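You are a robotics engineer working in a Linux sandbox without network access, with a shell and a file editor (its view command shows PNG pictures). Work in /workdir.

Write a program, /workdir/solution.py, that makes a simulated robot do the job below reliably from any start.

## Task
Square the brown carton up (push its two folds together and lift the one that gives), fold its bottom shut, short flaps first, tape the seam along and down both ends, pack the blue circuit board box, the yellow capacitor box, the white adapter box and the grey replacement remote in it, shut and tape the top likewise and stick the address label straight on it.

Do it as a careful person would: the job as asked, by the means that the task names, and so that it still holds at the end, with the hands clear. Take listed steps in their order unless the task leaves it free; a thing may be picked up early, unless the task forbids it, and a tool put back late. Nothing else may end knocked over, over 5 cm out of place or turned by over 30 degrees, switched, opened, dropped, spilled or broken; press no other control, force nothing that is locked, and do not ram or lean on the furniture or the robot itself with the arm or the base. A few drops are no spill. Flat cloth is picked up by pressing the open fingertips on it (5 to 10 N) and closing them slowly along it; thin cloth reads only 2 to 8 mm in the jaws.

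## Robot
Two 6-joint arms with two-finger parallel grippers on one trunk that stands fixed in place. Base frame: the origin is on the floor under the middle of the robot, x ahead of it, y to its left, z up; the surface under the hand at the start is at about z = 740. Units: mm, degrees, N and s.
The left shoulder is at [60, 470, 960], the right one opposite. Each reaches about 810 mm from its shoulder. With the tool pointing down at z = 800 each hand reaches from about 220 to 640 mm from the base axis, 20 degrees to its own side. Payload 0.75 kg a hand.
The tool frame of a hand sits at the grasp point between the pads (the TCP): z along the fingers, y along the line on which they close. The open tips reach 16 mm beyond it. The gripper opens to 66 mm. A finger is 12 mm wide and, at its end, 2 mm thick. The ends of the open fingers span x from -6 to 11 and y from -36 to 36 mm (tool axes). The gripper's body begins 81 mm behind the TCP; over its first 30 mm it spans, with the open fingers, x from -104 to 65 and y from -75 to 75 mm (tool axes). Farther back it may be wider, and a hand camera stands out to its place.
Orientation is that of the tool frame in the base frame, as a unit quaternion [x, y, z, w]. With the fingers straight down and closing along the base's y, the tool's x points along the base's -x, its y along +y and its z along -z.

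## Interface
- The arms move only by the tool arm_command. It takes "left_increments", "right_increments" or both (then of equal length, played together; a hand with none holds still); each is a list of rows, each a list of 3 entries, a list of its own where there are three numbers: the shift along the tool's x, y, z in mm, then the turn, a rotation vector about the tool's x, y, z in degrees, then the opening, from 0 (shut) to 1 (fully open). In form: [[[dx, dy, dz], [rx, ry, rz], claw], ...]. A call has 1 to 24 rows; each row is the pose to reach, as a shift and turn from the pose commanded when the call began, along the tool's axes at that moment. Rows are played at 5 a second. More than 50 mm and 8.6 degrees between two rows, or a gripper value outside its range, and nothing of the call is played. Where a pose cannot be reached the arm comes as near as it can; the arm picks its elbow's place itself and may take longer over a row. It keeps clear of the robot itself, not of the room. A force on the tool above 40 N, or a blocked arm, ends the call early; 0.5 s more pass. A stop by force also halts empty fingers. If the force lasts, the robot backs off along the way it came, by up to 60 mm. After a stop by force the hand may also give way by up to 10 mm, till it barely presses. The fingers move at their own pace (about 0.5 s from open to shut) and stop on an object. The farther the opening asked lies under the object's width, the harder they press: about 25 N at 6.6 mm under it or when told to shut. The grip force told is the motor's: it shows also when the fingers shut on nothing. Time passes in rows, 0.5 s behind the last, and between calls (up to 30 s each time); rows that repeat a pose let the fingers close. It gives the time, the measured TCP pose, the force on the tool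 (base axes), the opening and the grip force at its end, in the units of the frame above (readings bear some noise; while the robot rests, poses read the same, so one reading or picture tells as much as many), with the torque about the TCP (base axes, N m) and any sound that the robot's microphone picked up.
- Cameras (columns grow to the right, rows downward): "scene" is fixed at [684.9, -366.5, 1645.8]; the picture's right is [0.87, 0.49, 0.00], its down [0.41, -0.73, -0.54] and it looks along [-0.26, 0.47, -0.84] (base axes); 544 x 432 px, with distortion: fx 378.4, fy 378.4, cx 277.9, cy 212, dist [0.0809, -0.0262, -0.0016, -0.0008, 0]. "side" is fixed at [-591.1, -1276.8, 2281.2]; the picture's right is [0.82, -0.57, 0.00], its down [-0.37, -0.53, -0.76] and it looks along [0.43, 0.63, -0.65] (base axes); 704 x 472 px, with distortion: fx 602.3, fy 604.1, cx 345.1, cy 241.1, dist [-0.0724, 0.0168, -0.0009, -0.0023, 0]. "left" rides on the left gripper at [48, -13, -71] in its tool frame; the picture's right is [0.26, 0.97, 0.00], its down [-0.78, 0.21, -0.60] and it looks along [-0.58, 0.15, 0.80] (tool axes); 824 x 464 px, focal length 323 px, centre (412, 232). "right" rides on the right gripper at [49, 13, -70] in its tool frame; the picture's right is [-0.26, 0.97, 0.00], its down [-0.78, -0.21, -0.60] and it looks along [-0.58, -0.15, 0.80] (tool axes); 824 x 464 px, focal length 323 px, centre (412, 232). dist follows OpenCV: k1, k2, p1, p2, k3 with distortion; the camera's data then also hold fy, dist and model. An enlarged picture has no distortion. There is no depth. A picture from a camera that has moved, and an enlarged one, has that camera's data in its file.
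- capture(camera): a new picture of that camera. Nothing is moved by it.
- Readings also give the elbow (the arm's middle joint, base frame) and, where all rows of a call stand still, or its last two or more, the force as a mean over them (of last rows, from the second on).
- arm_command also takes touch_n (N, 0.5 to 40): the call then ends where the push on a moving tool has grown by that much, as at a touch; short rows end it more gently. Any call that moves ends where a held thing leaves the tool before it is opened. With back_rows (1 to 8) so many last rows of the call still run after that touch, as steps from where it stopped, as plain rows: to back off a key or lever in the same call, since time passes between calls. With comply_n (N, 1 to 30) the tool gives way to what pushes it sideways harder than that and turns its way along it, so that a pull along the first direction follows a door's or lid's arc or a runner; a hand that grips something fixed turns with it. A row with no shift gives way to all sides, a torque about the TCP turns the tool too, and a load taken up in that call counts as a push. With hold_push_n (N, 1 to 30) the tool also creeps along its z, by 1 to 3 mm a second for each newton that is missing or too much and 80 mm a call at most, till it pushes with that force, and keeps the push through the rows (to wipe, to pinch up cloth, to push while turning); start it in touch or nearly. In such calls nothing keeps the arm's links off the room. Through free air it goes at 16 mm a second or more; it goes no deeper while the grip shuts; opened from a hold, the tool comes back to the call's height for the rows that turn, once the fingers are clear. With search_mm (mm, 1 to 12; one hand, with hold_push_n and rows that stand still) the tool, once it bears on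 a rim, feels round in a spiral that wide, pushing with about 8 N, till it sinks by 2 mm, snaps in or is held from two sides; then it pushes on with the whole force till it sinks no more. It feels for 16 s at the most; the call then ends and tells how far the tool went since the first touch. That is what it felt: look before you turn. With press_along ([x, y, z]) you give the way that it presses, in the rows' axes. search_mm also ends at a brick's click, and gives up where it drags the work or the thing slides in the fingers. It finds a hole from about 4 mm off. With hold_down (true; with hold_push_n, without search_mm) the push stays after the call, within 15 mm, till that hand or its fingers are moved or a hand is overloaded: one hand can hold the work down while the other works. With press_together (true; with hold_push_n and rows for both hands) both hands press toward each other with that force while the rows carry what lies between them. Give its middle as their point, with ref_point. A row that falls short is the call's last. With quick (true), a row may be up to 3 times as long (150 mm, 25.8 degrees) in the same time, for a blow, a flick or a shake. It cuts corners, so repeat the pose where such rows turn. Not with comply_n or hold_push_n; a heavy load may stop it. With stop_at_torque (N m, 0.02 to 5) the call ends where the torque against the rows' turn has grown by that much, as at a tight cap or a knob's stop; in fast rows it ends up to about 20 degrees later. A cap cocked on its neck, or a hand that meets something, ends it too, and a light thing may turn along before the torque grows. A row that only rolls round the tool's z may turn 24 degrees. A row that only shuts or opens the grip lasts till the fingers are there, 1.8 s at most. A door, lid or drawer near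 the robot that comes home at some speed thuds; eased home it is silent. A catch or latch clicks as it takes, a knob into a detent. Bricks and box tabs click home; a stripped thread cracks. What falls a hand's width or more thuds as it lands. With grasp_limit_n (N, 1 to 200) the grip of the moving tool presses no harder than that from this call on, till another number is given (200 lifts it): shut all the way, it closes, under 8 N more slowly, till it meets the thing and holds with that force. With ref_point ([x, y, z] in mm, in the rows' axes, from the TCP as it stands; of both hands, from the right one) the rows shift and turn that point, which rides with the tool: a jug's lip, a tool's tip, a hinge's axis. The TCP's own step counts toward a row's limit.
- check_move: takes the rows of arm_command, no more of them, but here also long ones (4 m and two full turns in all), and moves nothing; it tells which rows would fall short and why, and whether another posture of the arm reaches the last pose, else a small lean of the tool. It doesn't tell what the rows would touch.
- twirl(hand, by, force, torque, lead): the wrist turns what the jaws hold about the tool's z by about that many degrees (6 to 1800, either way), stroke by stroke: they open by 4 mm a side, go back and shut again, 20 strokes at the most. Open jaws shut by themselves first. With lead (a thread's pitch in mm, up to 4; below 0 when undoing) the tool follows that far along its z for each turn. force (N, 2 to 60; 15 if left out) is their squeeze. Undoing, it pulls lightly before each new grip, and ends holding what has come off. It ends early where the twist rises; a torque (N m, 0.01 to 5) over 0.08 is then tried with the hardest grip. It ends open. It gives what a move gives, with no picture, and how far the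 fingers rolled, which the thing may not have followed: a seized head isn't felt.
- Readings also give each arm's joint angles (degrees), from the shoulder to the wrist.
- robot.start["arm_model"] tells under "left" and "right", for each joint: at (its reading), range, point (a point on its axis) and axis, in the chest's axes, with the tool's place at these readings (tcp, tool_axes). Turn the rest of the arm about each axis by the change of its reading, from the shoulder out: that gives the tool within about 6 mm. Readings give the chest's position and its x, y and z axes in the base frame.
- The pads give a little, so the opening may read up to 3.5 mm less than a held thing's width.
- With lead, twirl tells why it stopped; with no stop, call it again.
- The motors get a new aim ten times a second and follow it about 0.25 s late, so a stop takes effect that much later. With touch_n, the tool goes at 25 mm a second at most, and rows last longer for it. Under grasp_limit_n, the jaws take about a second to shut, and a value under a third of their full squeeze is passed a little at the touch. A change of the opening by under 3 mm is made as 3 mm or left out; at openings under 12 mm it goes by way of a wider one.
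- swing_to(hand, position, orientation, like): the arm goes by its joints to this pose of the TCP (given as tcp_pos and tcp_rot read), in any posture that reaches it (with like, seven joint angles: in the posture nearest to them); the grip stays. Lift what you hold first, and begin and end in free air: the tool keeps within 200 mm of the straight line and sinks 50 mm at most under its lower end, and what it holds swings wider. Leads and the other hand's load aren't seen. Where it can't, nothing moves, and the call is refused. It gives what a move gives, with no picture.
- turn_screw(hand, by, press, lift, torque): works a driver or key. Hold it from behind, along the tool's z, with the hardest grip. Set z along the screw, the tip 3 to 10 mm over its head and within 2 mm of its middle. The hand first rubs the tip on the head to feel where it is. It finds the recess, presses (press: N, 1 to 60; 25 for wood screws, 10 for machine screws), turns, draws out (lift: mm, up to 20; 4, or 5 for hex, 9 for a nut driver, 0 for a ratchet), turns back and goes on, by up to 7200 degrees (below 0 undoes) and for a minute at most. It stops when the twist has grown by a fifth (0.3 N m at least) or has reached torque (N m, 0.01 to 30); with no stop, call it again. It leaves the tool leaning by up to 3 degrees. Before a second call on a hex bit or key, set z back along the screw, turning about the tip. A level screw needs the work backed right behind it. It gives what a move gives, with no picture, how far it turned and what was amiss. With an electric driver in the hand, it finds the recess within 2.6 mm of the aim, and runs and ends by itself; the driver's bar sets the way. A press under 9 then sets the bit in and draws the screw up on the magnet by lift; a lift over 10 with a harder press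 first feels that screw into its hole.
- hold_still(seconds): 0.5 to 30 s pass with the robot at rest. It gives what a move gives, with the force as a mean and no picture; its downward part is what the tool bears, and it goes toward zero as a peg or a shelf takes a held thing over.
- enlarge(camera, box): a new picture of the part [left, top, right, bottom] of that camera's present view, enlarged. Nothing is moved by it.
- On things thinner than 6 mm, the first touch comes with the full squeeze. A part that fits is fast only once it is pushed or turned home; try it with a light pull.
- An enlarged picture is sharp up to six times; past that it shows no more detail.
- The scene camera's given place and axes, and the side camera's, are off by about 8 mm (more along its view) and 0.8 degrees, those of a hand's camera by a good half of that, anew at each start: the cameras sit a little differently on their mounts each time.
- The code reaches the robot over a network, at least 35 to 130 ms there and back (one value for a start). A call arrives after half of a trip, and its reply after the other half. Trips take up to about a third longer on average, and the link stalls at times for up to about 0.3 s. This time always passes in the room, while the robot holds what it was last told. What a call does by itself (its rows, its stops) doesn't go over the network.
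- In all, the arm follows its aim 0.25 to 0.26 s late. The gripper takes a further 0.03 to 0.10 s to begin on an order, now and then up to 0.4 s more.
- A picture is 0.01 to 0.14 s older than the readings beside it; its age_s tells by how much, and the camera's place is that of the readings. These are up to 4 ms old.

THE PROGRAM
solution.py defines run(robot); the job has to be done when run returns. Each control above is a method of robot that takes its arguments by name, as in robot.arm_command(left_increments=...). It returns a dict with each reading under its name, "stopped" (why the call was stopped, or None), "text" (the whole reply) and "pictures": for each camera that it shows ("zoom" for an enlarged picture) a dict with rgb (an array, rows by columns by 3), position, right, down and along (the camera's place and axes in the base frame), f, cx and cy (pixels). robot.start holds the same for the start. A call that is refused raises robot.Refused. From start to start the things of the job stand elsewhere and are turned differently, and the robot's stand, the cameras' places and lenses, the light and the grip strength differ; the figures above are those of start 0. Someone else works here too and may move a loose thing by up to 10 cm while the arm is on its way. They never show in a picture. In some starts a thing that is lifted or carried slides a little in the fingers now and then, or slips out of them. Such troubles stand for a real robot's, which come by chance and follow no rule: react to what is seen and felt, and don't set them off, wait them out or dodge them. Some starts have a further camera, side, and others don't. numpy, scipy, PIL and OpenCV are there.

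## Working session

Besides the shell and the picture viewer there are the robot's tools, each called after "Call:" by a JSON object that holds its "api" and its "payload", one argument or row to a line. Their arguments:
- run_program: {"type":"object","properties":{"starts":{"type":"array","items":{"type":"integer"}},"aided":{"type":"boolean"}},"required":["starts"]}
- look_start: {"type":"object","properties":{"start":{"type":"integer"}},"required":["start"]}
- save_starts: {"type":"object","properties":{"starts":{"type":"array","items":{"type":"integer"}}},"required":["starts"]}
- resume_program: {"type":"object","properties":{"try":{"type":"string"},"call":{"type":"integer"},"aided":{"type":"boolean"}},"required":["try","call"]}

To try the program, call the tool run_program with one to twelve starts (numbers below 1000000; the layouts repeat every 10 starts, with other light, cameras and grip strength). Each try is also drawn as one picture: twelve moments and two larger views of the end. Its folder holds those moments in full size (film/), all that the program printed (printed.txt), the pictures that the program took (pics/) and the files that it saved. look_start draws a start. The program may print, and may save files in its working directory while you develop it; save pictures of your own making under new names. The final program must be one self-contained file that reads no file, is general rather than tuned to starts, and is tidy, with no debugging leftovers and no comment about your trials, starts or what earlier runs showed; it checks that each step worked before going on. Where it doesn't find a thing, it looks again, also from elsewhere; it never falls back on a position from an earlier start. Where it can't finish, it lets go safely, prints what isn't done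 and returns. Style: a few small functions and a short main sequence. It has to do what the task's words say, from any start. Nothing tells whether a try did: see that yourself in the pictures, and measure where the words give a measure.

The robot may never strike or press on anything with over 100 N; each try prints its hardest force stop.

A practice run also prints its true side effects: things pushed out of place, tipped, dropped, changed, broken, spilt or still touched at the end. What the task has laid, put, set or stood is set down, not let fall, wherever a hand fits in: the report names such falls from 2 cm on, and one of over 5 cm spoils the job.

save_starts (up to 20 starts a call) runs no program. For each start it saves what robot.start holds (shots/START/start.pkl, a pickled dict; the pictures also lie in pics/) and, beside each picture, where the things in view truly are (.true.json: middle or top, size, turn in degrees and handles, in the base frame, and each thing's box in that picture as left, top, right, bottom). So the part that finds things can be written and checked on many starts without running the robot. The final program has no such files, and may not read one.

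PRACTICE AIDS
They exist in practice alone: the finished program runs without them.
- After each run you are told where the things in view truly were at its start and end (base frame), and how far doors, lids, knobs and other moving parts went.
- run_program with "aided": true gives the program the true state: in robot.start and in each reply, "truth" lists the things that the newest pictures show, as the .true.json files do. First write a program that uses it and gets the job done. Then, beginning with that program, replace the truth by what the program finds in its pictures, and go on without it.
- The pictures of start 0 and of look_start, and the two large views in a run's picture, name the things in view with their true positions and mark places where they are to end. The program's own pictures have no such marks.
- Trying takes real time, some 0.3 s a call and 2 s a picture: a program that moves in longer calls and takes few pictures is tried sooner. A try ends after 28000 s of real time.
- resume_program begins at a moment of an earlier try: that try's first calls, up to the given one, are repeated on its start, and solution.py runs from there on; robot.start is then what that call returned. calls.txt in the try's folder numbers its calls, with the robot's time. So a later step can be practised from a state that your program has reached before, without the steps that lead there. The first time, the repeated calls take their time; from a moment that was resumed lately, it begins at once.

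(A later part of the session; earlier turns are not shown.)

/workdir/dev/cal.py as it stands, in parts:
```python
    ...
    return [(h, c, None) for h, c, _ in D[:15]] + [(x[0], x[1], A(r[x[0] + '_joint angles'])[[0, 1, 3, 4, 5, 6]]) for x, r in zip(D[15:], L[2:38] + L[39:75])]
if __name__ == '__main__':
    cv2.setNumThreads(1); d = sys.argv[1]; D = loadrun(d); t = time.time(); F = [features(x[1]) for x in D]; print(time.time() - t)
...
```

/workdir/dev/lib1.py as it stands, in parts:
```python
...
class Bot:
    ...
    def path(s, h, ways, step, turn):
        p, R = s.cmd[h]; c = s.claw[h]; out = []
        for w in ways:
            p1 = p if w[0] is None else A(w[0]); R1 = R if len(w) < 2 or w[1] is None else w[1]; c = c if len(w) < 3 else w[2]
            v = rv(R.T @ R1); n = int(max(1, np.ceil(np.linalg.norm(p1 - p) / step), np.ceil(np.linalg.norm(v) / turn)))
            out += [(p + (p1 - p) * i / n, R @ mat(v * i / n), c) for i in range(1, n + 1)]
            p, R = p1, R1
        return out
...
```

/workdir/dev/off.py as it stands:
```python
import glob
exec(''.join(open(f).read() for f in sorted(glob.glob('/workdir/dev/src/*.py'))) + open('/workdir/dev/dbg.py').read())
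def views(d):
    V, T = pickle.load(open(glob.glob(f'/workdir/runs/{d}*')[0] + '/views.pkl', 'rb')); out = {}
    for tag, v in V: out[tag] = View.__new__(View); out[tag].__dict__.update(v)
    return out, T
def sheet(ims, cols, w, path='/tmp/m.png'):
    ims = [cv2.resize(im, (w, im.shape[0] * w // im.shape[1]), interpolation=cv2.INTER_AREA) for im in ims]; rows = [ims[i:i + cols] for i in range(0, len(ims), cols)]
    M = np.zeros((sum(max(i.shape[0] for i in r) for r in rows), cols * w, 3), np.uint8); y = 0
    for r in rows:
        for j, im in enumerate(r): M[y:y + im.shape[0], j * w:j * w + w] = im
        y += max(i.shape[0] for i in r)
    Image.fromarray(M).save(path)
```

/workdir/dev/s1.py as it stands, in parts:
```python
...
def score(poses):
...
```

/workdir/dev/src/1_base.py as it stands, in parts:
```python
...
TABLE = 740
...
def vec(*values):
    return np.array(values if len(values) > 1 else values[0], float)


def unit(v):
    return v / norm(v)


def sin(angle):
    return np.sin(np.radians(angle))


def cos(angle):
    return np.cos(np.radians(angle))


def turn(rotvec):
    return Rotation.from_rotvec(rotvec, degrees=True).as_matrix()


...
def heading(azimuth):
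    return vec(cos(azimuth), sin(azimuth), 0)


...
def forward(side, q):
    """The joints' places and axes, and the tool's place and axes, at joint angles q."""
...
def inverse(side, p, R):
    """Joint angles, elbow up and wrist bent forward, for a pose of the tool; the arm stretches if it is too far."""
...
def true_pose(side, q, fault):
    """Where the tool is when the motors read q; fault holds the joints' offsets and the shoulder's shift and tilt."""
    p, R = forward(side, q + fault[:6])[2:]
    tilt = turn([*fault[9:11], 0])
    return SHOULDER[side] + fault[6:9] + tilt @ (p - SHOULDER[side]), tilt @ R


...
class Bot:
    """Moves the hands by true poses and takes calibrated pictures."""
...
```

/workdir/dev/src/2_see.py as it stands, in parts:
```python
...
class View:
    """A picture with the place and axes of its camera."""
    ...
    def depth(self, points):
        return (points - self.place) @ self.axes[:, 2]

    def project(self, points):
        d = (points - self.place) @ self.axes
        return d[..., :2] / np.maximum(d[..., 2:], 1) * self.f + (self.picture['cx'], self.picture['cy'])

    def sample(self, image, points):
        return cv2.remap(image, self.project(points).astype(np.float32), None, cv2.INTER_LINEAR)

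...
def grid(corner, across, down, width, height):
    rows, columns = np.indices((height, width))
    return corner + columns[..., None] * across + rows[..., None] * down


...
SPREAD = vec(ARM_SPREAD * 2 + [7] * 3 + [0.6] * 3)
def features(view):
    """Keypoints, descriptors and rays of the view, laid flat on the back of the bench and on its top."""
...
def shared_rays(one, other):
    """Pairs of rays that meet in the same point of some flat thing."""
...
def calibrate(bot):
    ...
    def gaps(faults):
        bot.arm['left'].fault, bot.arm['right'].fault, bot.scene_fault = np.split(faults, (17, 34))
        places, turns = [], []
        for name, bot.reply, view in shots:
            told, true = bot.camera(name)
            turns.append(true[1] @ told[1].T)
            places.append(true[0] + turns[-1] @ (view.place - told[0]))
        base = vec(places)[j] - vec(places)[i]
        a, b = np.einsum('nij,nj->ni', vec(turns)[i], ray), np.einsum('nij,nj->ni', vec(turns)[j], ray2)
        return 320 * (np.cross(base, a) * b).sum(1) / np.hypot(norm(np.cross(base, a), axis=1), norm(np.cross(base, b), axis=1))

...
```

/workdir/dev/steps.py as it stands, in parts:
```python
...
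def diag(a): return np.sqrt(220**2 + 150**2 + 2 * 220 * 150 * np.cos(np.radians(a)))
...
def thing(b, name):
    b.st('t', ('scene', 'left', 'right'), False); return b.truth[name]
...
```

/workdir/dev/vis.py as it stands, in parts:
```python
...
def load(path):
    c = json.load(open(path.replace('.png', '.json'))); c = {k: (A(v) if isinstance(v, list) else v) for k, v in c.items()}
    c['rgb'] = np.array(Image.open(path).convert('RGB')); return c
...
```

View /tmp/m.png

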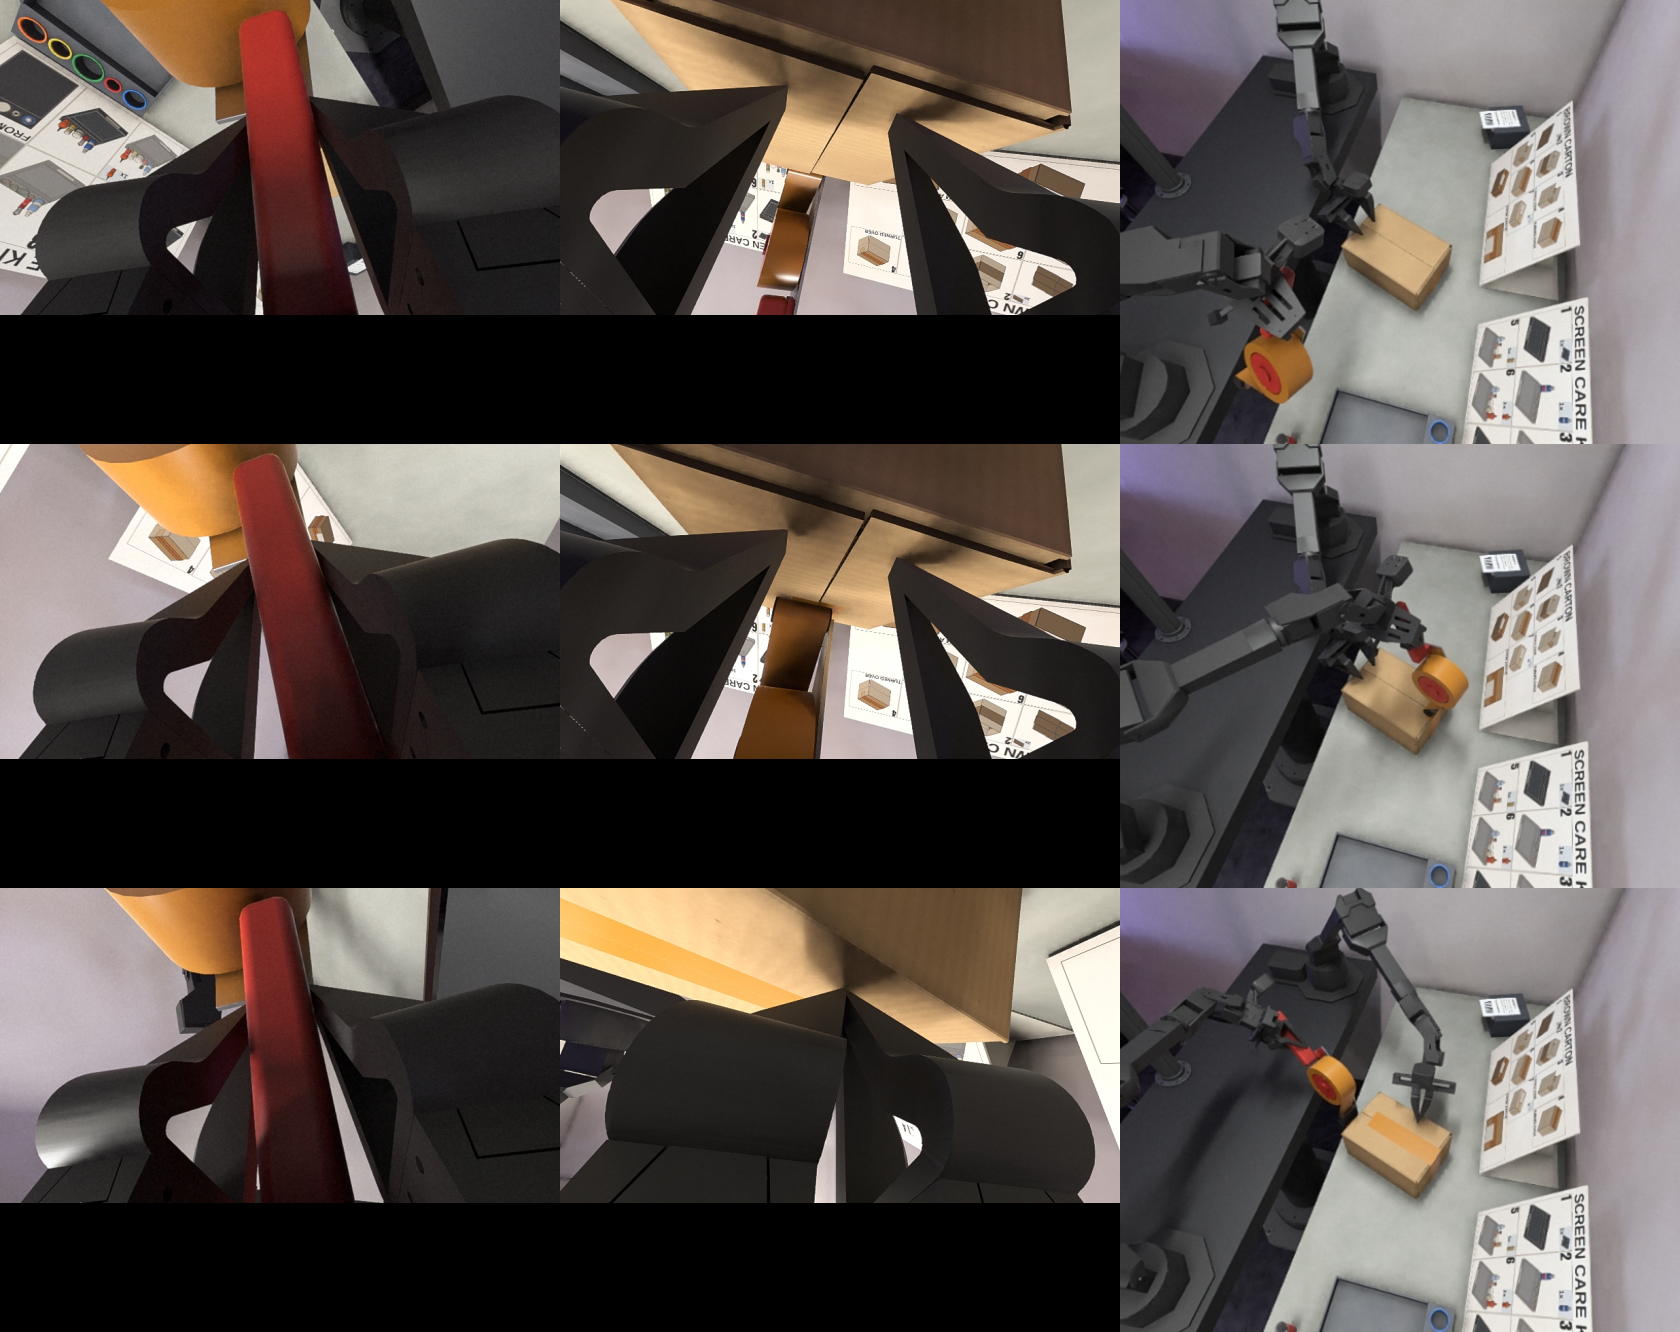

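```bash
cd /workdir/dev
cat > src/3_find.py <<'E'


# ---------------------------------------------------------------- finding things

def best(score, guess, spread, rounds=28):
    """The values about the guess that score highest, by an evolution strategy."""
    random, middle, shape = np.random.default_rng(0), vec(guess), np.diag(vec(spread) ** 2)
    for _ in range(rounds):
        trials = random.multivariate_normal(0 * middle, shape, 48)
        elite = trials[np.argsort([-score(middle + trial) for trial in trials])[:10]]
        middle, shape = middle + elite.mean(0), 0.55 * shape + 0.045 * elite.T @ elite
    return middle


# A thing's top is drawn as rectangles (x, y, length, width, colour), the first of them its outline.
Thing = namedtuple('Thing', 'name side top marks')
PAPER, TEXT, INK, RED = (0.45, 0, 0), (-0.05, 0, 0), (-0.9, 0, 0), (-0.1, 0.7, 0.05)
BLUE_BOX = Thing('blue box', 'left', TABLE + 26, [
    (0, 0, 125, 55, (-0.45, -0.42, -0.52)), (0, 0, 86, 33, PAPER), (0, 7.5, 75, 7, TEXT), (0, -6.5, 67, 11, TEXT)])
YELLOW_BOX = Thing('yellow box', 'left', TABLE + 30, [
    (0, 0, 85, 50, (-0.1, 0.2, 0.8)), (0, 0, 58, 30, PAPER), (0, 7, 51, 6, TEXT), (0, -6, 51, 6, TEXT)])
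WHITE_BOX = Thing('white box', 'left', TABLE + 34, [
    (0, 0, 90, 52, (0.38, 0, 0)), (0, 0, 62, 31, PAPER), (0, 8, 56, 5, TEXT), (0, -6, 56, 9, TEXT)])
REMOTE = Thing('remote', 'right', TABLE + 19, [
    (0, 0, 150, 42, (0.05, 0, -0.06)), (-23, 0, 23, 23, INK), (-23, 0, 10, 10, PAPER), (58.5, 10, 7, 7, RED),
    (-52.5, -9, 5, 16, RED), (-52.5, 13.5, 5, 7, (-0.4, -0.4, -0.6)), (-52.5, 4.5, 5, 7, (0, 0.2, 0.8)),
    *[(x, y, 7.5, 7.5, INK) for x in (7, 19, 31, 43) for y in (-12, 0, 12)]])
LABEL = Thing('label', 'left', TABLE + 75, [
    (0, 0, 114, 76, (1.1, 0, 0)), (-35, 0, 25, 48, (0.4, 0, 0)), (-6, 7, 4, 48, (0.7, 0, 0)), (46, 9, 5, 44, (0.5, 0, 0))])
GUN = Thing('tape gun', 'right', TABLE + 58, [
    (0, 0, 310, 120, (0, 0, 0)), (36, 8, 96, 96, (-0.1, 0.35, 0.6)), (36, 8, 64, 64, RED), (-88, -19, 130, 26, RED)])
MARGIN = 7


def drawing(thing, pixel):
    """Places in a thing's top and the colours there."""
    half = vec(thing.marks[0][2:4]) / 2 + MARGIN
    y, x = np.mgrid[-half[1]:half[1]:0.5, -half[0]:half[0]:0.5]
    image = np.zeros((*x.shape, 3))
    for u, v, length, width, colour in thing.marks:
        image[(abs(x - u) < length / 2) & (abs(y - v) < width / 2)] = colour
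    layers = [cv2.resize(layer, None, fx=0.5 / pixel, fy=0.5 / pixel, interpolation=cv2.INTER_AREA)
              for layer in (np.dstack([x, y, 0 * x]), cv2.GaussianBlur(image, None, 2))]
    return layers[0], layers[1].astype(np.float32)


def find(view, thing, around, radius):
    """The middle and heading of the top that looks most like the thing's, and how alike they are (up to 1)."""
    colours, matches = np.clip(view.colours(), -1, 1), []
    spots, image = drawing(thing, 2)
    size = int(radius + spots[..., 0].max())
    for angle in range(0, 360, 8):
        along, across = 2 * heading(angle), 2 * heading(angle + 90)
        plan = grid(around - (along + across) * size / 2, along, across, size, size)
        fits = cv2.matchTemplate(view.sample(colours, plan) + np.float32(np.random.rand(size, size, 3) / 8), image, cv2.TM_CCOEFF_NORMED)
        _, likeness, _, (column, row) = cv2.minMaxLoc(fits)
        matches.append((likeness, *(plan[row, column] - turn(Z * angle) @ spots[0, 0]), angle))
    spots, image = drawing(thing, 1)

    def alike(v):
        return cv2.matchTemplate(view.sample(colours, v[:3] + spots @ turn(Z * v[3]).T), image, cv2.TM_CCOEFF_NORMED)[0, 0]

    rough = max(matches)[1:]
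    v = best(lambda v: alike(v) - ((v[2] - around[2]) / 60) ** 2, rough, (2, 2, 2, 3), 14)
    return v[:3], v[3], alike(v)


def brownness(colours):
    return np.minimum(colours[..., 1] / 0.2, colours[..., 2] / 0.28) * 3 - 1.5


def gaudiness(colours):
    red, yellow = colours[..., 1], colours[..., 2]
    return np.maximum(red - yellow - 0.2, np.minimum(red - 0.15, (red + yellow - 0.75) / 2)) * 8


def cover(views, hue, shape, guess, spread, doubt=1):
    """The values at which shape, a list of convex parts, best covers a hue in the views, and how well (up to 1)."""
    maps = []
    for view in views:
        colours = view.colours()
        votes = np.clip(hue(colours), -np.clip(2.5 * colours[..., 0] + 2.5, 0.1, 1), 1)    # the dark robot may hide it
        maps.append(cv2.resize(votes, None, fx=0.5, fy=0.5, interpolation=cv2.INTER_AREA))

    def covered(values):
        parts, sums = shape(values), np.zeros(2)
        points, ends = np.vstack(parts), np.cumsum([len(part) for part in parts])
        for view, votes in zip(views, maps):
            mask = np.zeros(votes.shape, np.uint8)
            for corners in np.split(np.int32((view.project(points) - 0.5) * 8), ends[:-1]):
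                cv2.fillConvexPoly(mask, cv2.convexHull(corners), 1, shift=4)
            sums += cv2.countNonZero(mask) * vec(cv2.mean(votes, mask)[0], 1)
        return sums

    guess, spread = vec(guess), vec(spread)
    values = best(lambda v: covered(v)[0] - doubt * 30 * norm((v - guess) / spread) ** 2, guess, spread)
    inside, area = covered(values)
    return values, inside / max(area, 1)


def box(*spans):
    return vec(list(itertools.product(*spans)))


def disc(x, y, radius, half):
    return vec([(x + radius * cos(a), y + radius * sin(a), z) for a in range(0, 360, 15) for z in (-half, half)])


# The gun's axes: from the roller's middle, x away from the handle, y toward the roll, z along the roller.
GUN_PARTS = [box((-293, -166), (21, 41), (-19, 19)), disc(-105, 59, 53.5, 25), disc(-105, 59, 36, 29),
             vec([(x, y, z) for x, y in ((-64, 94), (9, 8)) for z in (-25, 25)])]
GUN_MIDDLE = vec(-141.5, 50.5, 29)
LENGTH, WIDTH, HEIGHT, FLAP = 225, 155, 101, 75


def carton_parts(shear, upper, lower):
    """Walls and flaps (their angles: ends, then sides; 90 is shut) about the carton's middle, x along it and z up."""
    along, across = X * LENGTH / 2, heading(180 - shear) * WIDTH / 2
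    parts = []
    for k, (out, half) in enumerate([(along, across), (-along, across), (across, along), (-across, along)]):
        edge, inward = vec(out + half, out - half), -unit(out - unit(half) * (out @ unit(half)))
        parts.append(np.vstack([edge + Z * HEIGHT / 2, edge - Z * HEIGHT / 2]))
        for up, angle in ((Z, upper[k]), (-Z, lower[k])):
            hinge = vec(out + half * 0.98, out - half * 0.98) + up * HEIGHT / 2
            parts.append(np.vstack([hinge, hinge + FLAP * (up * cos(angle) + inward * sin(angle))]))
    return parts
E
cat > /tmp/t3.py <<'E'
exec(open('off.py').read())
TH={'blue circuit board box':BLUE_BOX,'yellow capacitor box':YELLOW_BOX,'white adapter box':WHITE_BOX,'grey replacement remote':REMOTE,'address label':LABEL,'red tape gun':GUN}
for s in ('4','12','17'):
    V,T=views('055_start'+s); T0={}
    for f in glob.glob(f'/workdir/shots/{s}/pics/*.true.json'):
        for t in json.load(open(f))['things']: T0[t['name']]=t
    for n,th in TH.items():
        t=T0[n]; c=vec(t['centre']); c[2]=th.top; y=t['yaw']+90*(th is LABEL); out=[]
        t0=time.time(); p,a,l=find(V['scene items' if th.side=='left' else 'scene right'],th,vec(480,450 if th.side=='left' else -220,th.top),220); out+=[p-c,round((a-y+180)%360-180,1),round(float(l),2)]
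        p,a,l=find(V[th.side+' '+n],th,c,100); out+=['|',p-c,round((a-y+180)%360-180,1),round(float(l),2)]
        print(s,n[:6],*out,'moved',vec(T[n]['centre'])-t['centre'],round(time.time()-t0,1))
    t=T0['brown carton']
    def shape(v):
        R=turn(Z*v[2])@np.column_stack([X,Z,-Y]); return [vec(v[0],v[1],TABLE+4)+p@R.T for p in carton_parts(2,[0]*4,[0]*4)]
    t0=time.time(); v,q=cover([V['scene carton']],brownness,shape,(450,130,90),(50,50,12)); print('flat',v[:2]-(vec(t['centre'])-75*heading(t['yaw']+180))[:2],v[2]-t['yaw']-180,q,time.time()-t0)
    t=T0['red tape gun']
    def shape(v): return [vec(v[0],v[1],v[2])+(p-GUN_MIDDLE)@turn(Z*v[3]).T for p in GUN_PARTS]
    for ks in (['scene right'],['right red tape gun'],['scene right','right red tape gun']):
        t0=time.time(); v,q=cover([V[k] for k in ks],gaudiness,shape,(460,-130,798,0),(30,30,2,8)); print('gun',v[:3]-t['centre']-Z*29,round(v[3]-t['yaw'],1),round(q,2),round(time.time()-t0,1))
E
python3 /tmp/t3.py
```

```text
4 blue c [ 4.4 -9.1  1.4] -0.3 0.64 | [ 6.2 -3.5 -0.7] -1.0 0.72 moved [0. 0. 0.] 3.1
4 yellow [ -0.  -12.5   2.8] 178.8 0.69 | [ 5.1 -5.9 -1.4] 179.2 0.81 moved [0. 0. 0.] 2.3
4 white  [  3.9 -10.2  -0.3] -0.7 0.85 | [-12.3   1.9  -3.4] -1.8 0.68 moved [-60.  26.   0.] 2.4
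4 grey r [-5.8 -8.7 -0.9] 0.1 0.79 | [-4.6 -8.  -3.2] -0.2 0.73 moved [0. 0. 0.] 3.1
4 addres [  0.8 -14.1   1.4] -0.9 0.93 | [ 4.  -7.1 -1.8] -1.1 0.88 moved [0. 0. 0.] 3.1
4 red ta [ -4.6 -11.    0.7] 3.1 0.65 | [19.9 34.7 -1.8] -82.6 0.57 moved [0. 0. 0.] 8.2
flat [ 2.3 -2.7] -0.39185781950783394 0.9446262013124792 0.40416979789733887
gun [-1.  -8.2 -0.3] -1.8 0.65 0.1
gun [-0.1 -4.6 -2.1] -3.2 0.67 0.2
gun [ 1.9 -5.  -3.3] -1.7 0.67 0.3
12 blue c [13.9 -5.7  2.3] -0.6 0.7 | [13.  -4.2  3.9] -0.8 0.64 moved [0. 0. 0.] 3.0
12 yellow [14.5 -6.1  1.6] -0.8 0.6 | [13.8 -6.9  6. ] 179.6 0.82 moved [0. 0. 0.] 2.4
12 white  [12.6 -5.4 -0.2] -0.3 0.75 | [13.  -6.7  2.2] -0.9 0.6 moved [0. 0. 0.] 2.6
12 grey r [-26.3 -80.8   0.2] -90.5 0.42 | [ 0.8 -4.3  2.8] -0.5 0.57 moved [0. 0. 0.] 3.2
12 addres [14.1 -6.3  2.4] -0.6 0.9 | [12.  -8.2  6.3] -1.0 0.9 moved [0. 0. 0.] 3.1
12 red ta [ 9.9 -7.5  0.7] 1.4 0.54 | [31.8 39.2  0.5] -90.6 0.57 moved [0. 0. 0.] 7.8
flat [10.9 -0.4] -0.2731408417285195 0.95008027974713 0.4200320243835449
gun [ 7.6 -5.6 -0.3] -2.1 0.12 0.1
gun [11.9 -4.1 -0.5] -2.7 0.69 0.2
gun [ 9.4 -4.6 -0.6] -2.3 0.48 0.3
17 blue c [-2.2  0.8  2.6] 0.5 0.68 | [-1.9  1.5  2.4] -0.4 0.65 moved [0. 0. 0.] 3.1
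17 yellow [-1.7 -1.8  2.9] 177.4 0.41 | [-1.8  0.9  3.6] -0.3 0.83 moved [0. 0. 0.] 2.4
17 white  [94.9 81.8 -2.5] -139.3 0.54 | [-1.7  2.6  0.7] -0.0 0.68 moved [0. 0. 0.] 2.6
17 grey r [-0.1 -2.6 -1.1] -0.7 0.53 | [-1.5 -1.5  2.4] -0.2 0.73 moved [0. 0. 0.] 3.3
17 addres [-1.3  3.   2.2] 0.0 0.86 | [-3.2  2.5  5.1] -0.1 0.89 moved [0. 0. 0.] 3.1
17 red ta [0.2 7.3 0.5] -2.2 0.74 | [30.3 44.9  0.9] -97.2 0.59 moved [0. 0. 0.] 8.1
flat [2.3 0.6] 0.22050074479835757 0.9267175983956697 0.42167210578918457
gun [ 1.7  3.1 -0.5] -0.7 0.59 0.1
gun [ 5.6  8.6 -1. ] -9.8 0.7 0.2
gun [ 4.   3.  -0.8] -1.0 0.65 0.2
```

```bash
cd /workdir/runs; for s in 4 12 17; do grep -A3 calibration 055_start$s/printed.txt | cut -c1-330; done; ls 055_start12 055_start12/pics | head -70 | tr '\n' ' '; cat 055_start12/pics/*left.json | head -c 700; cat ../dev/cal2.py | cut -c1-260
```

```text
calibration 16682 0.16 [np.int64(2368), np.int64(4081)] [-1.2  0.4 -0.1  5.4 -2.   1.5 -0.1  2.3  0.8 -0.2 -0.  -1.4  1.5  5.8 -1.   0.  -0.  -0.2  0.4  0.1 -1.3 -0.2  2.8  0.5 -1.7 -1.3 -0.1  0.   9.2 -2.5 -5.   0.4  0.4  0.  -5.6 -7.5  5.5  0.5  0.2 -0.6]
TXT 169.3 left joints allow a turn about the tool's z of: [100.0, -250.0]
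TXT 170.5 left joints allow a turn about the tool's z of: [100.0, -250.0]
TXT 171.3 left joints allow a turn about the tool's z of: [100.0, -250.0]
calibration 14213 0.17 [np.int64(2233), np.int64(3517)] [ 0.3 -0.1 -0.2  1.3 -3.6 -1.6 -1.   0.9  1.  -0.1 -0.   0.  -1.3  5.5  0.  -0.2  0.  -0.3 -0.4 -0.2 -1.1 -0.1 -3.3  1.3 -0.5 -0.9 -0.1  0.  -0.9 -1.9 -1.5  0.   0.2 -0.  -3.  -4.8 -1.2 -0.4 -0.1 -1. ]
TXT 177.2 left joints allow a turn about the tool's z of: [200.0, -140.0]
TXT 180.2 left joints allow a turn about the tool's z of: [260.0, -90.0]
TXT 181.4 left joints allow a turn about the tool's z of: [260.0, -90.0]
calibration 18220 0.15 [np.int64(2298), np.int64(5591)] [-0.3 -0.4  0.1  0.1  0.8  1.2  1.2  0.7 -0.   0.   0.1  6.3 -0.5 -9.5 -0.   0.2 -0.  -0.1 -0.3 -0.2  1.4 -0.4 -1.3 -0.5 -1.3 -0.4  0.1  0.  -0.   0.5 -1.2  0.  -0.  -0.  -7.7  7.4  4.8 -0.4 -0.2  0.9]
TXT 181.3 left joints allow a turn about the tool's z of: [160.0, -190.0]
TXT 182.7 left joints allow a turn about the tool's z of: [160.0, -190.0]
TXT 183.6 left joints allow a turn about the tool's z of: [160.0, -190.0]
055_start12: calls.txt film film.png marks.pkl pics printed.txt solution.py views.pkl  055_start12/pics: 000_left.json 000_left.png 000_right.json 000_right.png 000_scene.json 000_scene.png 000_side.json 000_side.png 012_left.json 012_left.png 017_left.json 017_left.png 022_left.json 022_left.png 027_left.json 027_left.png 033_left.json 033_left.png 038_left.json 038_left.png 043_left.json 043_left.png 048_left.json 048_left.png 054_left.json 054_left.png 059_left.json 059_left.png 067_right.json 067_right.png 072_right.json 072_right.png 077_right.json 077_right.png 082_right.json 082_right.png 088_right.json 088_right.png 093_right.json 093_right.png 097_right.json 097_right.png 102_right.json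 102_right.png 108_right.json 108_right.png 113_right.json 113_right.png 118_zoom.json 118_zoom.png 119_zoom.json 119_zoom.png 120_zoom.json 120_zoom.png 121_zoom.json 121_zoom.png 122_zoom.json 122_zoom.png 123_zoom.json {"position": [319.9, 448.0, 1047.6], "right": [-0.2568, 0.9665, 0.0001], "down": [0.7785, 0.2068, 0.5926], "along": [0.5728, 0.1523, -0.8055], "f": 322.9, "cx": 412.0, "cy": 232.0, "age_s": 0.028}{"position": [454.9, 452.3, 1108.9], "right": [0.647, 0.7597, -0.0654], "down": [0.6084, -0.4627, 0.6448], "along": [0.4596, -0.457, -0.7616], "f": 322.9, "cx": 412.0, "cy": 232.0, "age_s": 0.037}{"position": [386.5, 322.8, 955.3], "right": [0.7685, 0.4102, -0.4912], "down": [0.1935, 0.5829, 0.7892], "along": [0.6101, -0.7014, 0.3686], "f": 322.9, "cx": 412.0, "cy": 232.0, "age_s": 0.017}{"position": [374.0, 290.0, 1068.8], "right": [-0.6368, -0.0653, -0.7682], "down": [0.6806, 0.4207, -0.5999], "alimport sys; a = sys.argv; __name__ = 'x'; exec(open('/workdir/dev/cal.py').read())
def err(D, x, x0):
    e = []
    for k, h in enumerate(SH):
        for p, R in ((A(420, 0, 800), tilt(-Y if k == 0 else Y, 45)), (A(420, 300 - 600 * k, 760), DOWN), (A(420, 100 - 200 * k, 850), tilt(X, 60))):
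            q = ik(h, p, R)[0]; e.append(np.linalg.norm(fk(h, q + x[12 * k:12 * k + 6])[0] - fk(h, q + x0[12 * k:12 * k + 6])[0]))
    c = D[0][1]['position']; s = []
    for P in (A(420, 0, 800), A(400, 480, 760), A(450, -300, 750), A(30, -150, 860)):
        d = mat(x[27:30]) @ mat(x0[27:30]).T @ (P - c - x0[24:27]); o = c + x[24:27]; s.append(np.linalg.norm(o + d * (P[2] - o[2]) / d[2] - P))
    return A(max(e), *s)
d = a[1]; D = loadrun(d); M = pickle.load(open(d + '/pairs.pkl', 'rb')); x0 = np.load(d + '/x0.npy'); rng = np.random.default_rng(0)
for n in (5, 8):
    for k in range(4):
        I = list(range(15)) + list(15 + rng.choice(36, n, False)) + list(51 + rng.choice(36, n, False)); t = time.time()
        x, e, m = solve([D[i] for i in I], {(I.index(i), I.index(j)): v for (i, j), v in M.items() if i in I and j in I}); print(n, round(e, 2), m, err(D, x, x0), round(time.time() - t))
P, Rm = fix(D[:15], x0); T = {t['name']: t for t in json.load(open(f'/workdir/shots/{d[-1]}/pics/000_scene.true.json'))['things']}; ims = []
for i in (5, 6, 7):
    c = dict(D[i][1]); c['position'] = P[i]
    for k in ('right', 'down', 'along'): c[k] = Rm[i] @ c[k]
    im = c['rgb'].copy()
    for t in T.values():
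        if 'size' in t and 'centre' in t:
            G = rot(Z, t['yaw']); Q = [A(t['centre']) + G @ (A(t['size']) * [i, j, 1] / 2) for i, j in ((1, 1), (1, -1), (-1, -1), (-1, 1))]
            for p in project(c, Q): cv2.circle(im, tuple((p * 16).astype(int)), 24, (255, 0, 0), -1, cv2.LINE_AA, 4)
    ims.append(im)
Image.fromarray(np.hstack(ims)).save(f'/tmp/v{d[-1]}.png')
```

```bash
cd /workdir/dev; cat > cal5.py <<'E'
import sys
exec(open('/workdir/dev/off.py').read())
TH={'blue circuit board box':BLUE_BOX,'yellow capacitor box':YELLOW_BOX,'white adapter box':WHITE_BOX,'grey replacement remote':REMOTE,'address label':LABEL}
def truth(s):
    T0={}
    for f in glob.glob(f'/workdir/shots/{s}/pics/*.true.json'):
        for t in json.load(open(f))['things']: T0[t['name']]=t
    return T0
def prepare(s):
    d=f'/workdir/runs/055_start{s}'
    class R: start=pickle.load(open(f'/workdir/shots/{s}/start.pkl','rb'))
    bot=Bot(R); shots=[]
    def raw(c,name):
        v=View(c)
        if name=='scene': return name,None,v
        L=bot.lens[name]; Rt=v.axes@L.axes.T; return name,inverse(name,v.place-Rt@L.place,Rt),v
    for f in sorted(glob.glob(d+'/pics/*.png'))[4:32]:
        c=json.load(open(f[:-3]+'json')); c['rgb']=np.array(Image.open(f).convert('RGB')); name=f.split('_')[-1][:-4]
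        if name=='zoom' and int(os.path.basename(f)[:3])>=pickle.load(open(d+'/marks.pkl','rb'))[1][1]+1: continue
        shots.append(raw(c,'scene' if name=='zoom' else name))
    found=[features(v) for _,_,v in shots]
    P=list(map(np.array, zip(*[(i, j, *rays) for i, j in itertools.combinations(range(len(shots)), 2) if shots[i][0] != 'scene' for rays in shared_rays(found[i], found[j])])))
    V,T=views('055_start'+s); T0=truth(s); G=[]
    for n,th in TH.items():
        t=T0[n]; c=vec(t['centre']); c[2]=th.top
        for k in ('scene items' if th.side=='left' else 'scene right', th.side+' '+n):
            if k[0]!='s' and T[n]['centre']!=t['centre']: continue
            p,a,l=find(V[k],th,c,100)
            if norm(p-c)>25 or l<.5: continue
            nm,q,v=raw(V[k].picture,k.split()[0]); ray=unit(p-V[k].place)@V[k].axes@v.axes.T
            G.append((n[:6],nm,q,v.place,ray,c,norm(p-V[k].place)))
    pickle.dump(([(n,q,v.place,v.axes) for n,q,v in shots],P,G),open(f'/tmp/cal{s}.pkl','wb'))
import os
if __name__=='__main__' and len(sys.argv)>1:
    for s in sys.argv[1:]: prepare(s)
E
python3 cal5.py 4 12 & python3 cal5.py 17; wait
cat > /tmp/t4.py <<'E'
import sys; sys.argv=sys.argv[:1]
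exec(open('/workdir/dev/cal5.py').read())
def cam(name,q,place,F):
    if name=='scene': return place+F[34:37],turn(F[37:40])
    f=F[:17] if name=='left' else F[17:34]; p,R=true_pose(name,q,f); p0,R0=forward(name,q)[2:]; T=R@turn(f[14:])@R0.T
    return p+R@f[11:14]+T@(place-p0),T
def solve(s,ground=0,lens=0,spread=SPREAD):
    S,(i,j,ray,ray2),G=pickle.load(open(f'/tmp/cal{s}.pkl','rb')); AX=vec([a for *_,a in S]); K=np.array([['left','right','scene'].index(n) for n,*_ in S])
    la,lb=np.einsum('ni,nij->nj',ray,AX[i]),np.einsum('ni,nij->nj',ray2,AX[j]); sp=np.r_[spread,[1e-9+lens*.01]*3]
    def gaps(F):
        C=[cam(n,q,p,F) for n,q,p,_ in S]; P=vec([c[0] for c in C]); T=vec([c[1] for c in C])@AX; T[:,:,2]*=1+F[40:43][K,None]
        base=P[j]-P[i]; a,b=np.einsum('nij,nj->ni',T[i],la),np.einsum('nij,nj->ni',T[j],lb)
        return 320*(np.cross(base,a)*b).sum(1)/np.hypot(norm(np.cross(base,a),axis=1),norm(np.cross(base,b),axis=1))
    def errs(F):
        E=[]
        for n,nm,q,p,r,c,d in G:
            P,T=cam(nm,q,p,F); r=T@r
            E.append(P+r*(d if nm!='scene' else (c[2]-P[2])/r[2])-c)
        return vec(E)
    def misfit(F,px):
        e=gaps(F)/px; return np.r_[e/(1+e*e)**.4/2,F/sp,ground*errs(F).ravel()]
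    F=0*sp
    for px in (10,3,1,.4): F=least_squares(misfit,F,x_scale=sp,max_nfev=8,args=(px,)).x
    e=gaps(F)/.4; print(s,'ground',ground,'lens',lens,'cost',round(((e/(1+e*e)**.4/2)**2).sum(),1),'prior',round(((F/sp)**2).sum(),1),'f',F[40:]*100); print('  ',F[:17],'\n  ',F[17:34],F[34:40]); print('  ',*[f'{g[0]}{g[1][0]}{e.round().astype(int)}' for g,e in zip(G,errs(F))])
    return F
if __name__=='__main__':
  for s in ('12','4'): solve(s); solve(s,1); solve(s,0,1)
E
python3 /tmp/t4.py
```

```text
12 ground 0 lens 0 cost 1375.5 prior 13.5 f [-0.  0.  0.]
   [ 0.4 -0.1 -0.3  1.3 -3.6 -1.6 -0.2  0.9  1.  -0.1 -0.  -0.  -1.3  5.7  0.  -0.2  0. ] 
   [-0.4 -0.4 -0.2 -1.1 -0.2 -3.3  0.2 -0.9 -1.  -0.1  0.  -0.8 -2.  -1.5  0.   0.2 -0. ] [-0. -0. -0. -0.  0.  0.]
   blue cs[-3 12  0] blue cl[14 -5  4] yellows[-2 14  0] yellowl[15 -8  6] white s[-2 11  0] white l[14 -8  2] grey rr[ 0 -6  3] address[ 0 17  0] addresl[ 13 -10   6]
12 ground 1 lens 0 cost 1376.0 prior 60.3 f [-0.  0.  0.]
   [ -0.4  -0.1  -0.3   1.3  -3.6  -1.6 -12.3   1.1  -0.7  -0.2   0.3   0.   -1.4   5.7   0.   -0.2   0. ] 
   [ 0.5 -0.4 -0.2 -1.1 -0.2 -3.3  2.6 -0.7 -1.3 -0.2  0.3 -0.9 -2.  -1.6  0.   0.2 -0. ] [ 1.1  3.2 -3.5 -0.4  0.3 -0.4]
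   blue cs[0 0 0] blue cl[1 0 0] yellows[0 0 0] yellowl[ 1 -1  1] white s[ 0 -1  0] white l[ 2  0 -2] grey rr[-1  1  0] address[0 1 0] addresl[0 0 1]
12 ground 0 lens 1 cost 1369.2 prior 14.3 f [-0.2  0.1  0. ]
   [ 0.5 -0.1 -0.3  1.3 -3.6 -1.6 -0.2  0.9  0.9 -0.1 -0.  -0.4 -1.3  6.3  0.  -0.2  0. ] 
   [-0.4 -0.4 -0.2 -1.1 -0.2 -3.3  0.2 -0.9 -0.9 -0.1  0.  -0.6 -1.9 -2.   0.   0.2 -0. ] [ 0. -0.  0. -0. -0. -0.]
   blue cs[-3 12  0] blue cl[14 -5  3] yellows[-2 14  0] yellowl[15 -8  5] white s[-2 11  0] white l[14 -8  1] grey rr[ 0 -5  3] address[ 0 17  0] addresl[ 14 -10   6]
4 ground 0 lens 0 cost 2544.3 prior 45.9 f [0. 0. 0.]
   [-1.1  0.4 -0.1  5.4 -2.   1.5  0.2  2.   1.2 -0.2 -0.  -1.4  1.6  5.9 -1.   0.  -0. ] 
   [-0.3  0.4  0.1 -1.3 -0.1  2.8 -0.2 -2.  -1.2 -0.   0.   9.1 -2.6 -5.   0.4  0.4  0. ] [-0. -0.  0. -0.  0.  0.]
   blue cs[ -2 -15   0] blue cl[ 7 -4  0] yellows[ -5 -13   0] yellowl[ 5 -7 -1] white s[ -6 -17   0] grey rs[-3 -3  0] grey rr[-5 -9 -3] address[ -9 -16   0] addresl[ 5 -8 -1]
4 ground 1 lens 0 cost 2545.0 prior 66.4 f [0. 0. 0.]
   [-1.8  0.4 -0.1  5.4 -2.   1.5 -5.4  3.8  1.7 -0.2 -0.1 -1.4  1.6  5.9 -1.   0.  -0. ] 
   [ 0.4  0.4  0.1 -1.3 -0.1  2.8  5.3  0.   0.3 -0.1 -0.1  9.1 -2.6 -5.   0.4  0.4  0. ] [-3.3 -3.7  4.9  0.4 -0.1  0.1]
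   blue cs[1 0 0] blue cl[1 1 1] yellows[0 0 0] yellowl[1 0 0] white s[ 0 -1  0] grey rs[0 0 0] grey rr[-1 -3 -1] address[-1  0  0] addresl[-1  0  0]
4 ground 0 lens 1 cost 2536.4 prior 46.5 f [0.2 0.2 0. ]
   [-1.1  0.4 -0.1  5.4 -2.   1.5  0.2  2.   1.3 -0.2 -0.  -0.9  1.4  5.4 -1.   0.  -0. ] 
   [-0.3  0.4  0.1 -1.3 -0.2  2.8 -0.2 -2.  -1.3 -0.   0.   9.5 -2.5 -5.4  0.4  0.4  0. ] [ 0.  0.  0.  0. -0.  0.]
   blue cs[ -2 -15   0] blue cl[ 7 -4  0] yellows[ -5 -13   0] yellowl[ 5 -7 -1] white s[ -6 -17   0] grey rs[-3 -3  0] grey rr[-5 -9 -3] address[ -9 -16   0] addresl[ 4 -8 -1]
```

```bash
cd /workdir/dev
cat >> off.py <<'E'
def overlay(view, parts, colour=(0, 255, 255)):
    im = view.rgb.copy()
    for p in parts: cv2.polylines(im, [cv2.convexHull(np.int32(view.project(p) * 16))], True, colour, 1, cv2.LINE_AA, 4)
    return im
E
cat > /tmp/t3.py <<'E'
exec(open('off.py').read())
ims=[]
for s in ('4','12','17'):
    V,T=views('055_start'+s)
    def shape(v): return [vec(v[0],v[1],v[2])+(p-GUN_MIDDLE)@turn(Z*v[3]).T for p in GUN_PARTS]
    ks=['scene right','right red tape gun']
    v,q=cover([V[k] for k in ks],gaudiness,shape,(460,-130,798,0),(30,30,8,8)); print(v,q,T['red tape gun'])
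    for k in ks:
        im=overlay(V[k],shape(v)); c=V[k].project(v[:3]).astype(int); r=int(V[k].f*190/V[k].depth(v[:3])); im=im[max(0,c[1]-r):c[1]+r,max(0,c[0]-r):c[0]+r]; ims.append(cv2.resize(im,(600,450)))
    ims.append(cv2.cvtColor(np.uint8(np.clip(gaudiness(V[ks[0]].colours()),-1,1)*127+127),cv2.COLOR_GRAY2RGB))
sheet(ims,3,600)
E
python3 /tmp/t3.py
```

```text
[ 419.5 -112.7  789.2   -7.8] 0.7069205424865833 {'name': 'red tape gun', 'centre': [414.0, -108.0, 769.0], 'size': [307.0, 125.0, 58.0], 'yaw': -6.0, 'tilt': 0, 'foot_top_z': [740.0, 798.0], 'handles': [[319.0, -117.0, 769.0]]}
[ 511.7 -155.5  796.4   -2.2] 0.48398527242007283 {'name': 'red tape gun', 'centre': [502.0, -151.0, 769.0], 'size': [307.0, 125.0, 58.0], 'yaw': 0.0, 'tilt': 0, 'foot_top_z': [740.0, 798.0], 'handles': [[409.0, -168.0, 769.0]]}
[ 443.3 -126.2  796.6   -5.9] 0.6500001698392542 {'name': 'red tape gun', 'centre': [439.0, -129.0, 769.0], 'size': [307.0, 125.0, 58.0], 'yaw': -5.0, 'tilt': 0, 'foot_top_z': [740.0, 798.0], 'handles': [[344.0, -138.0, 769.0]]}
```

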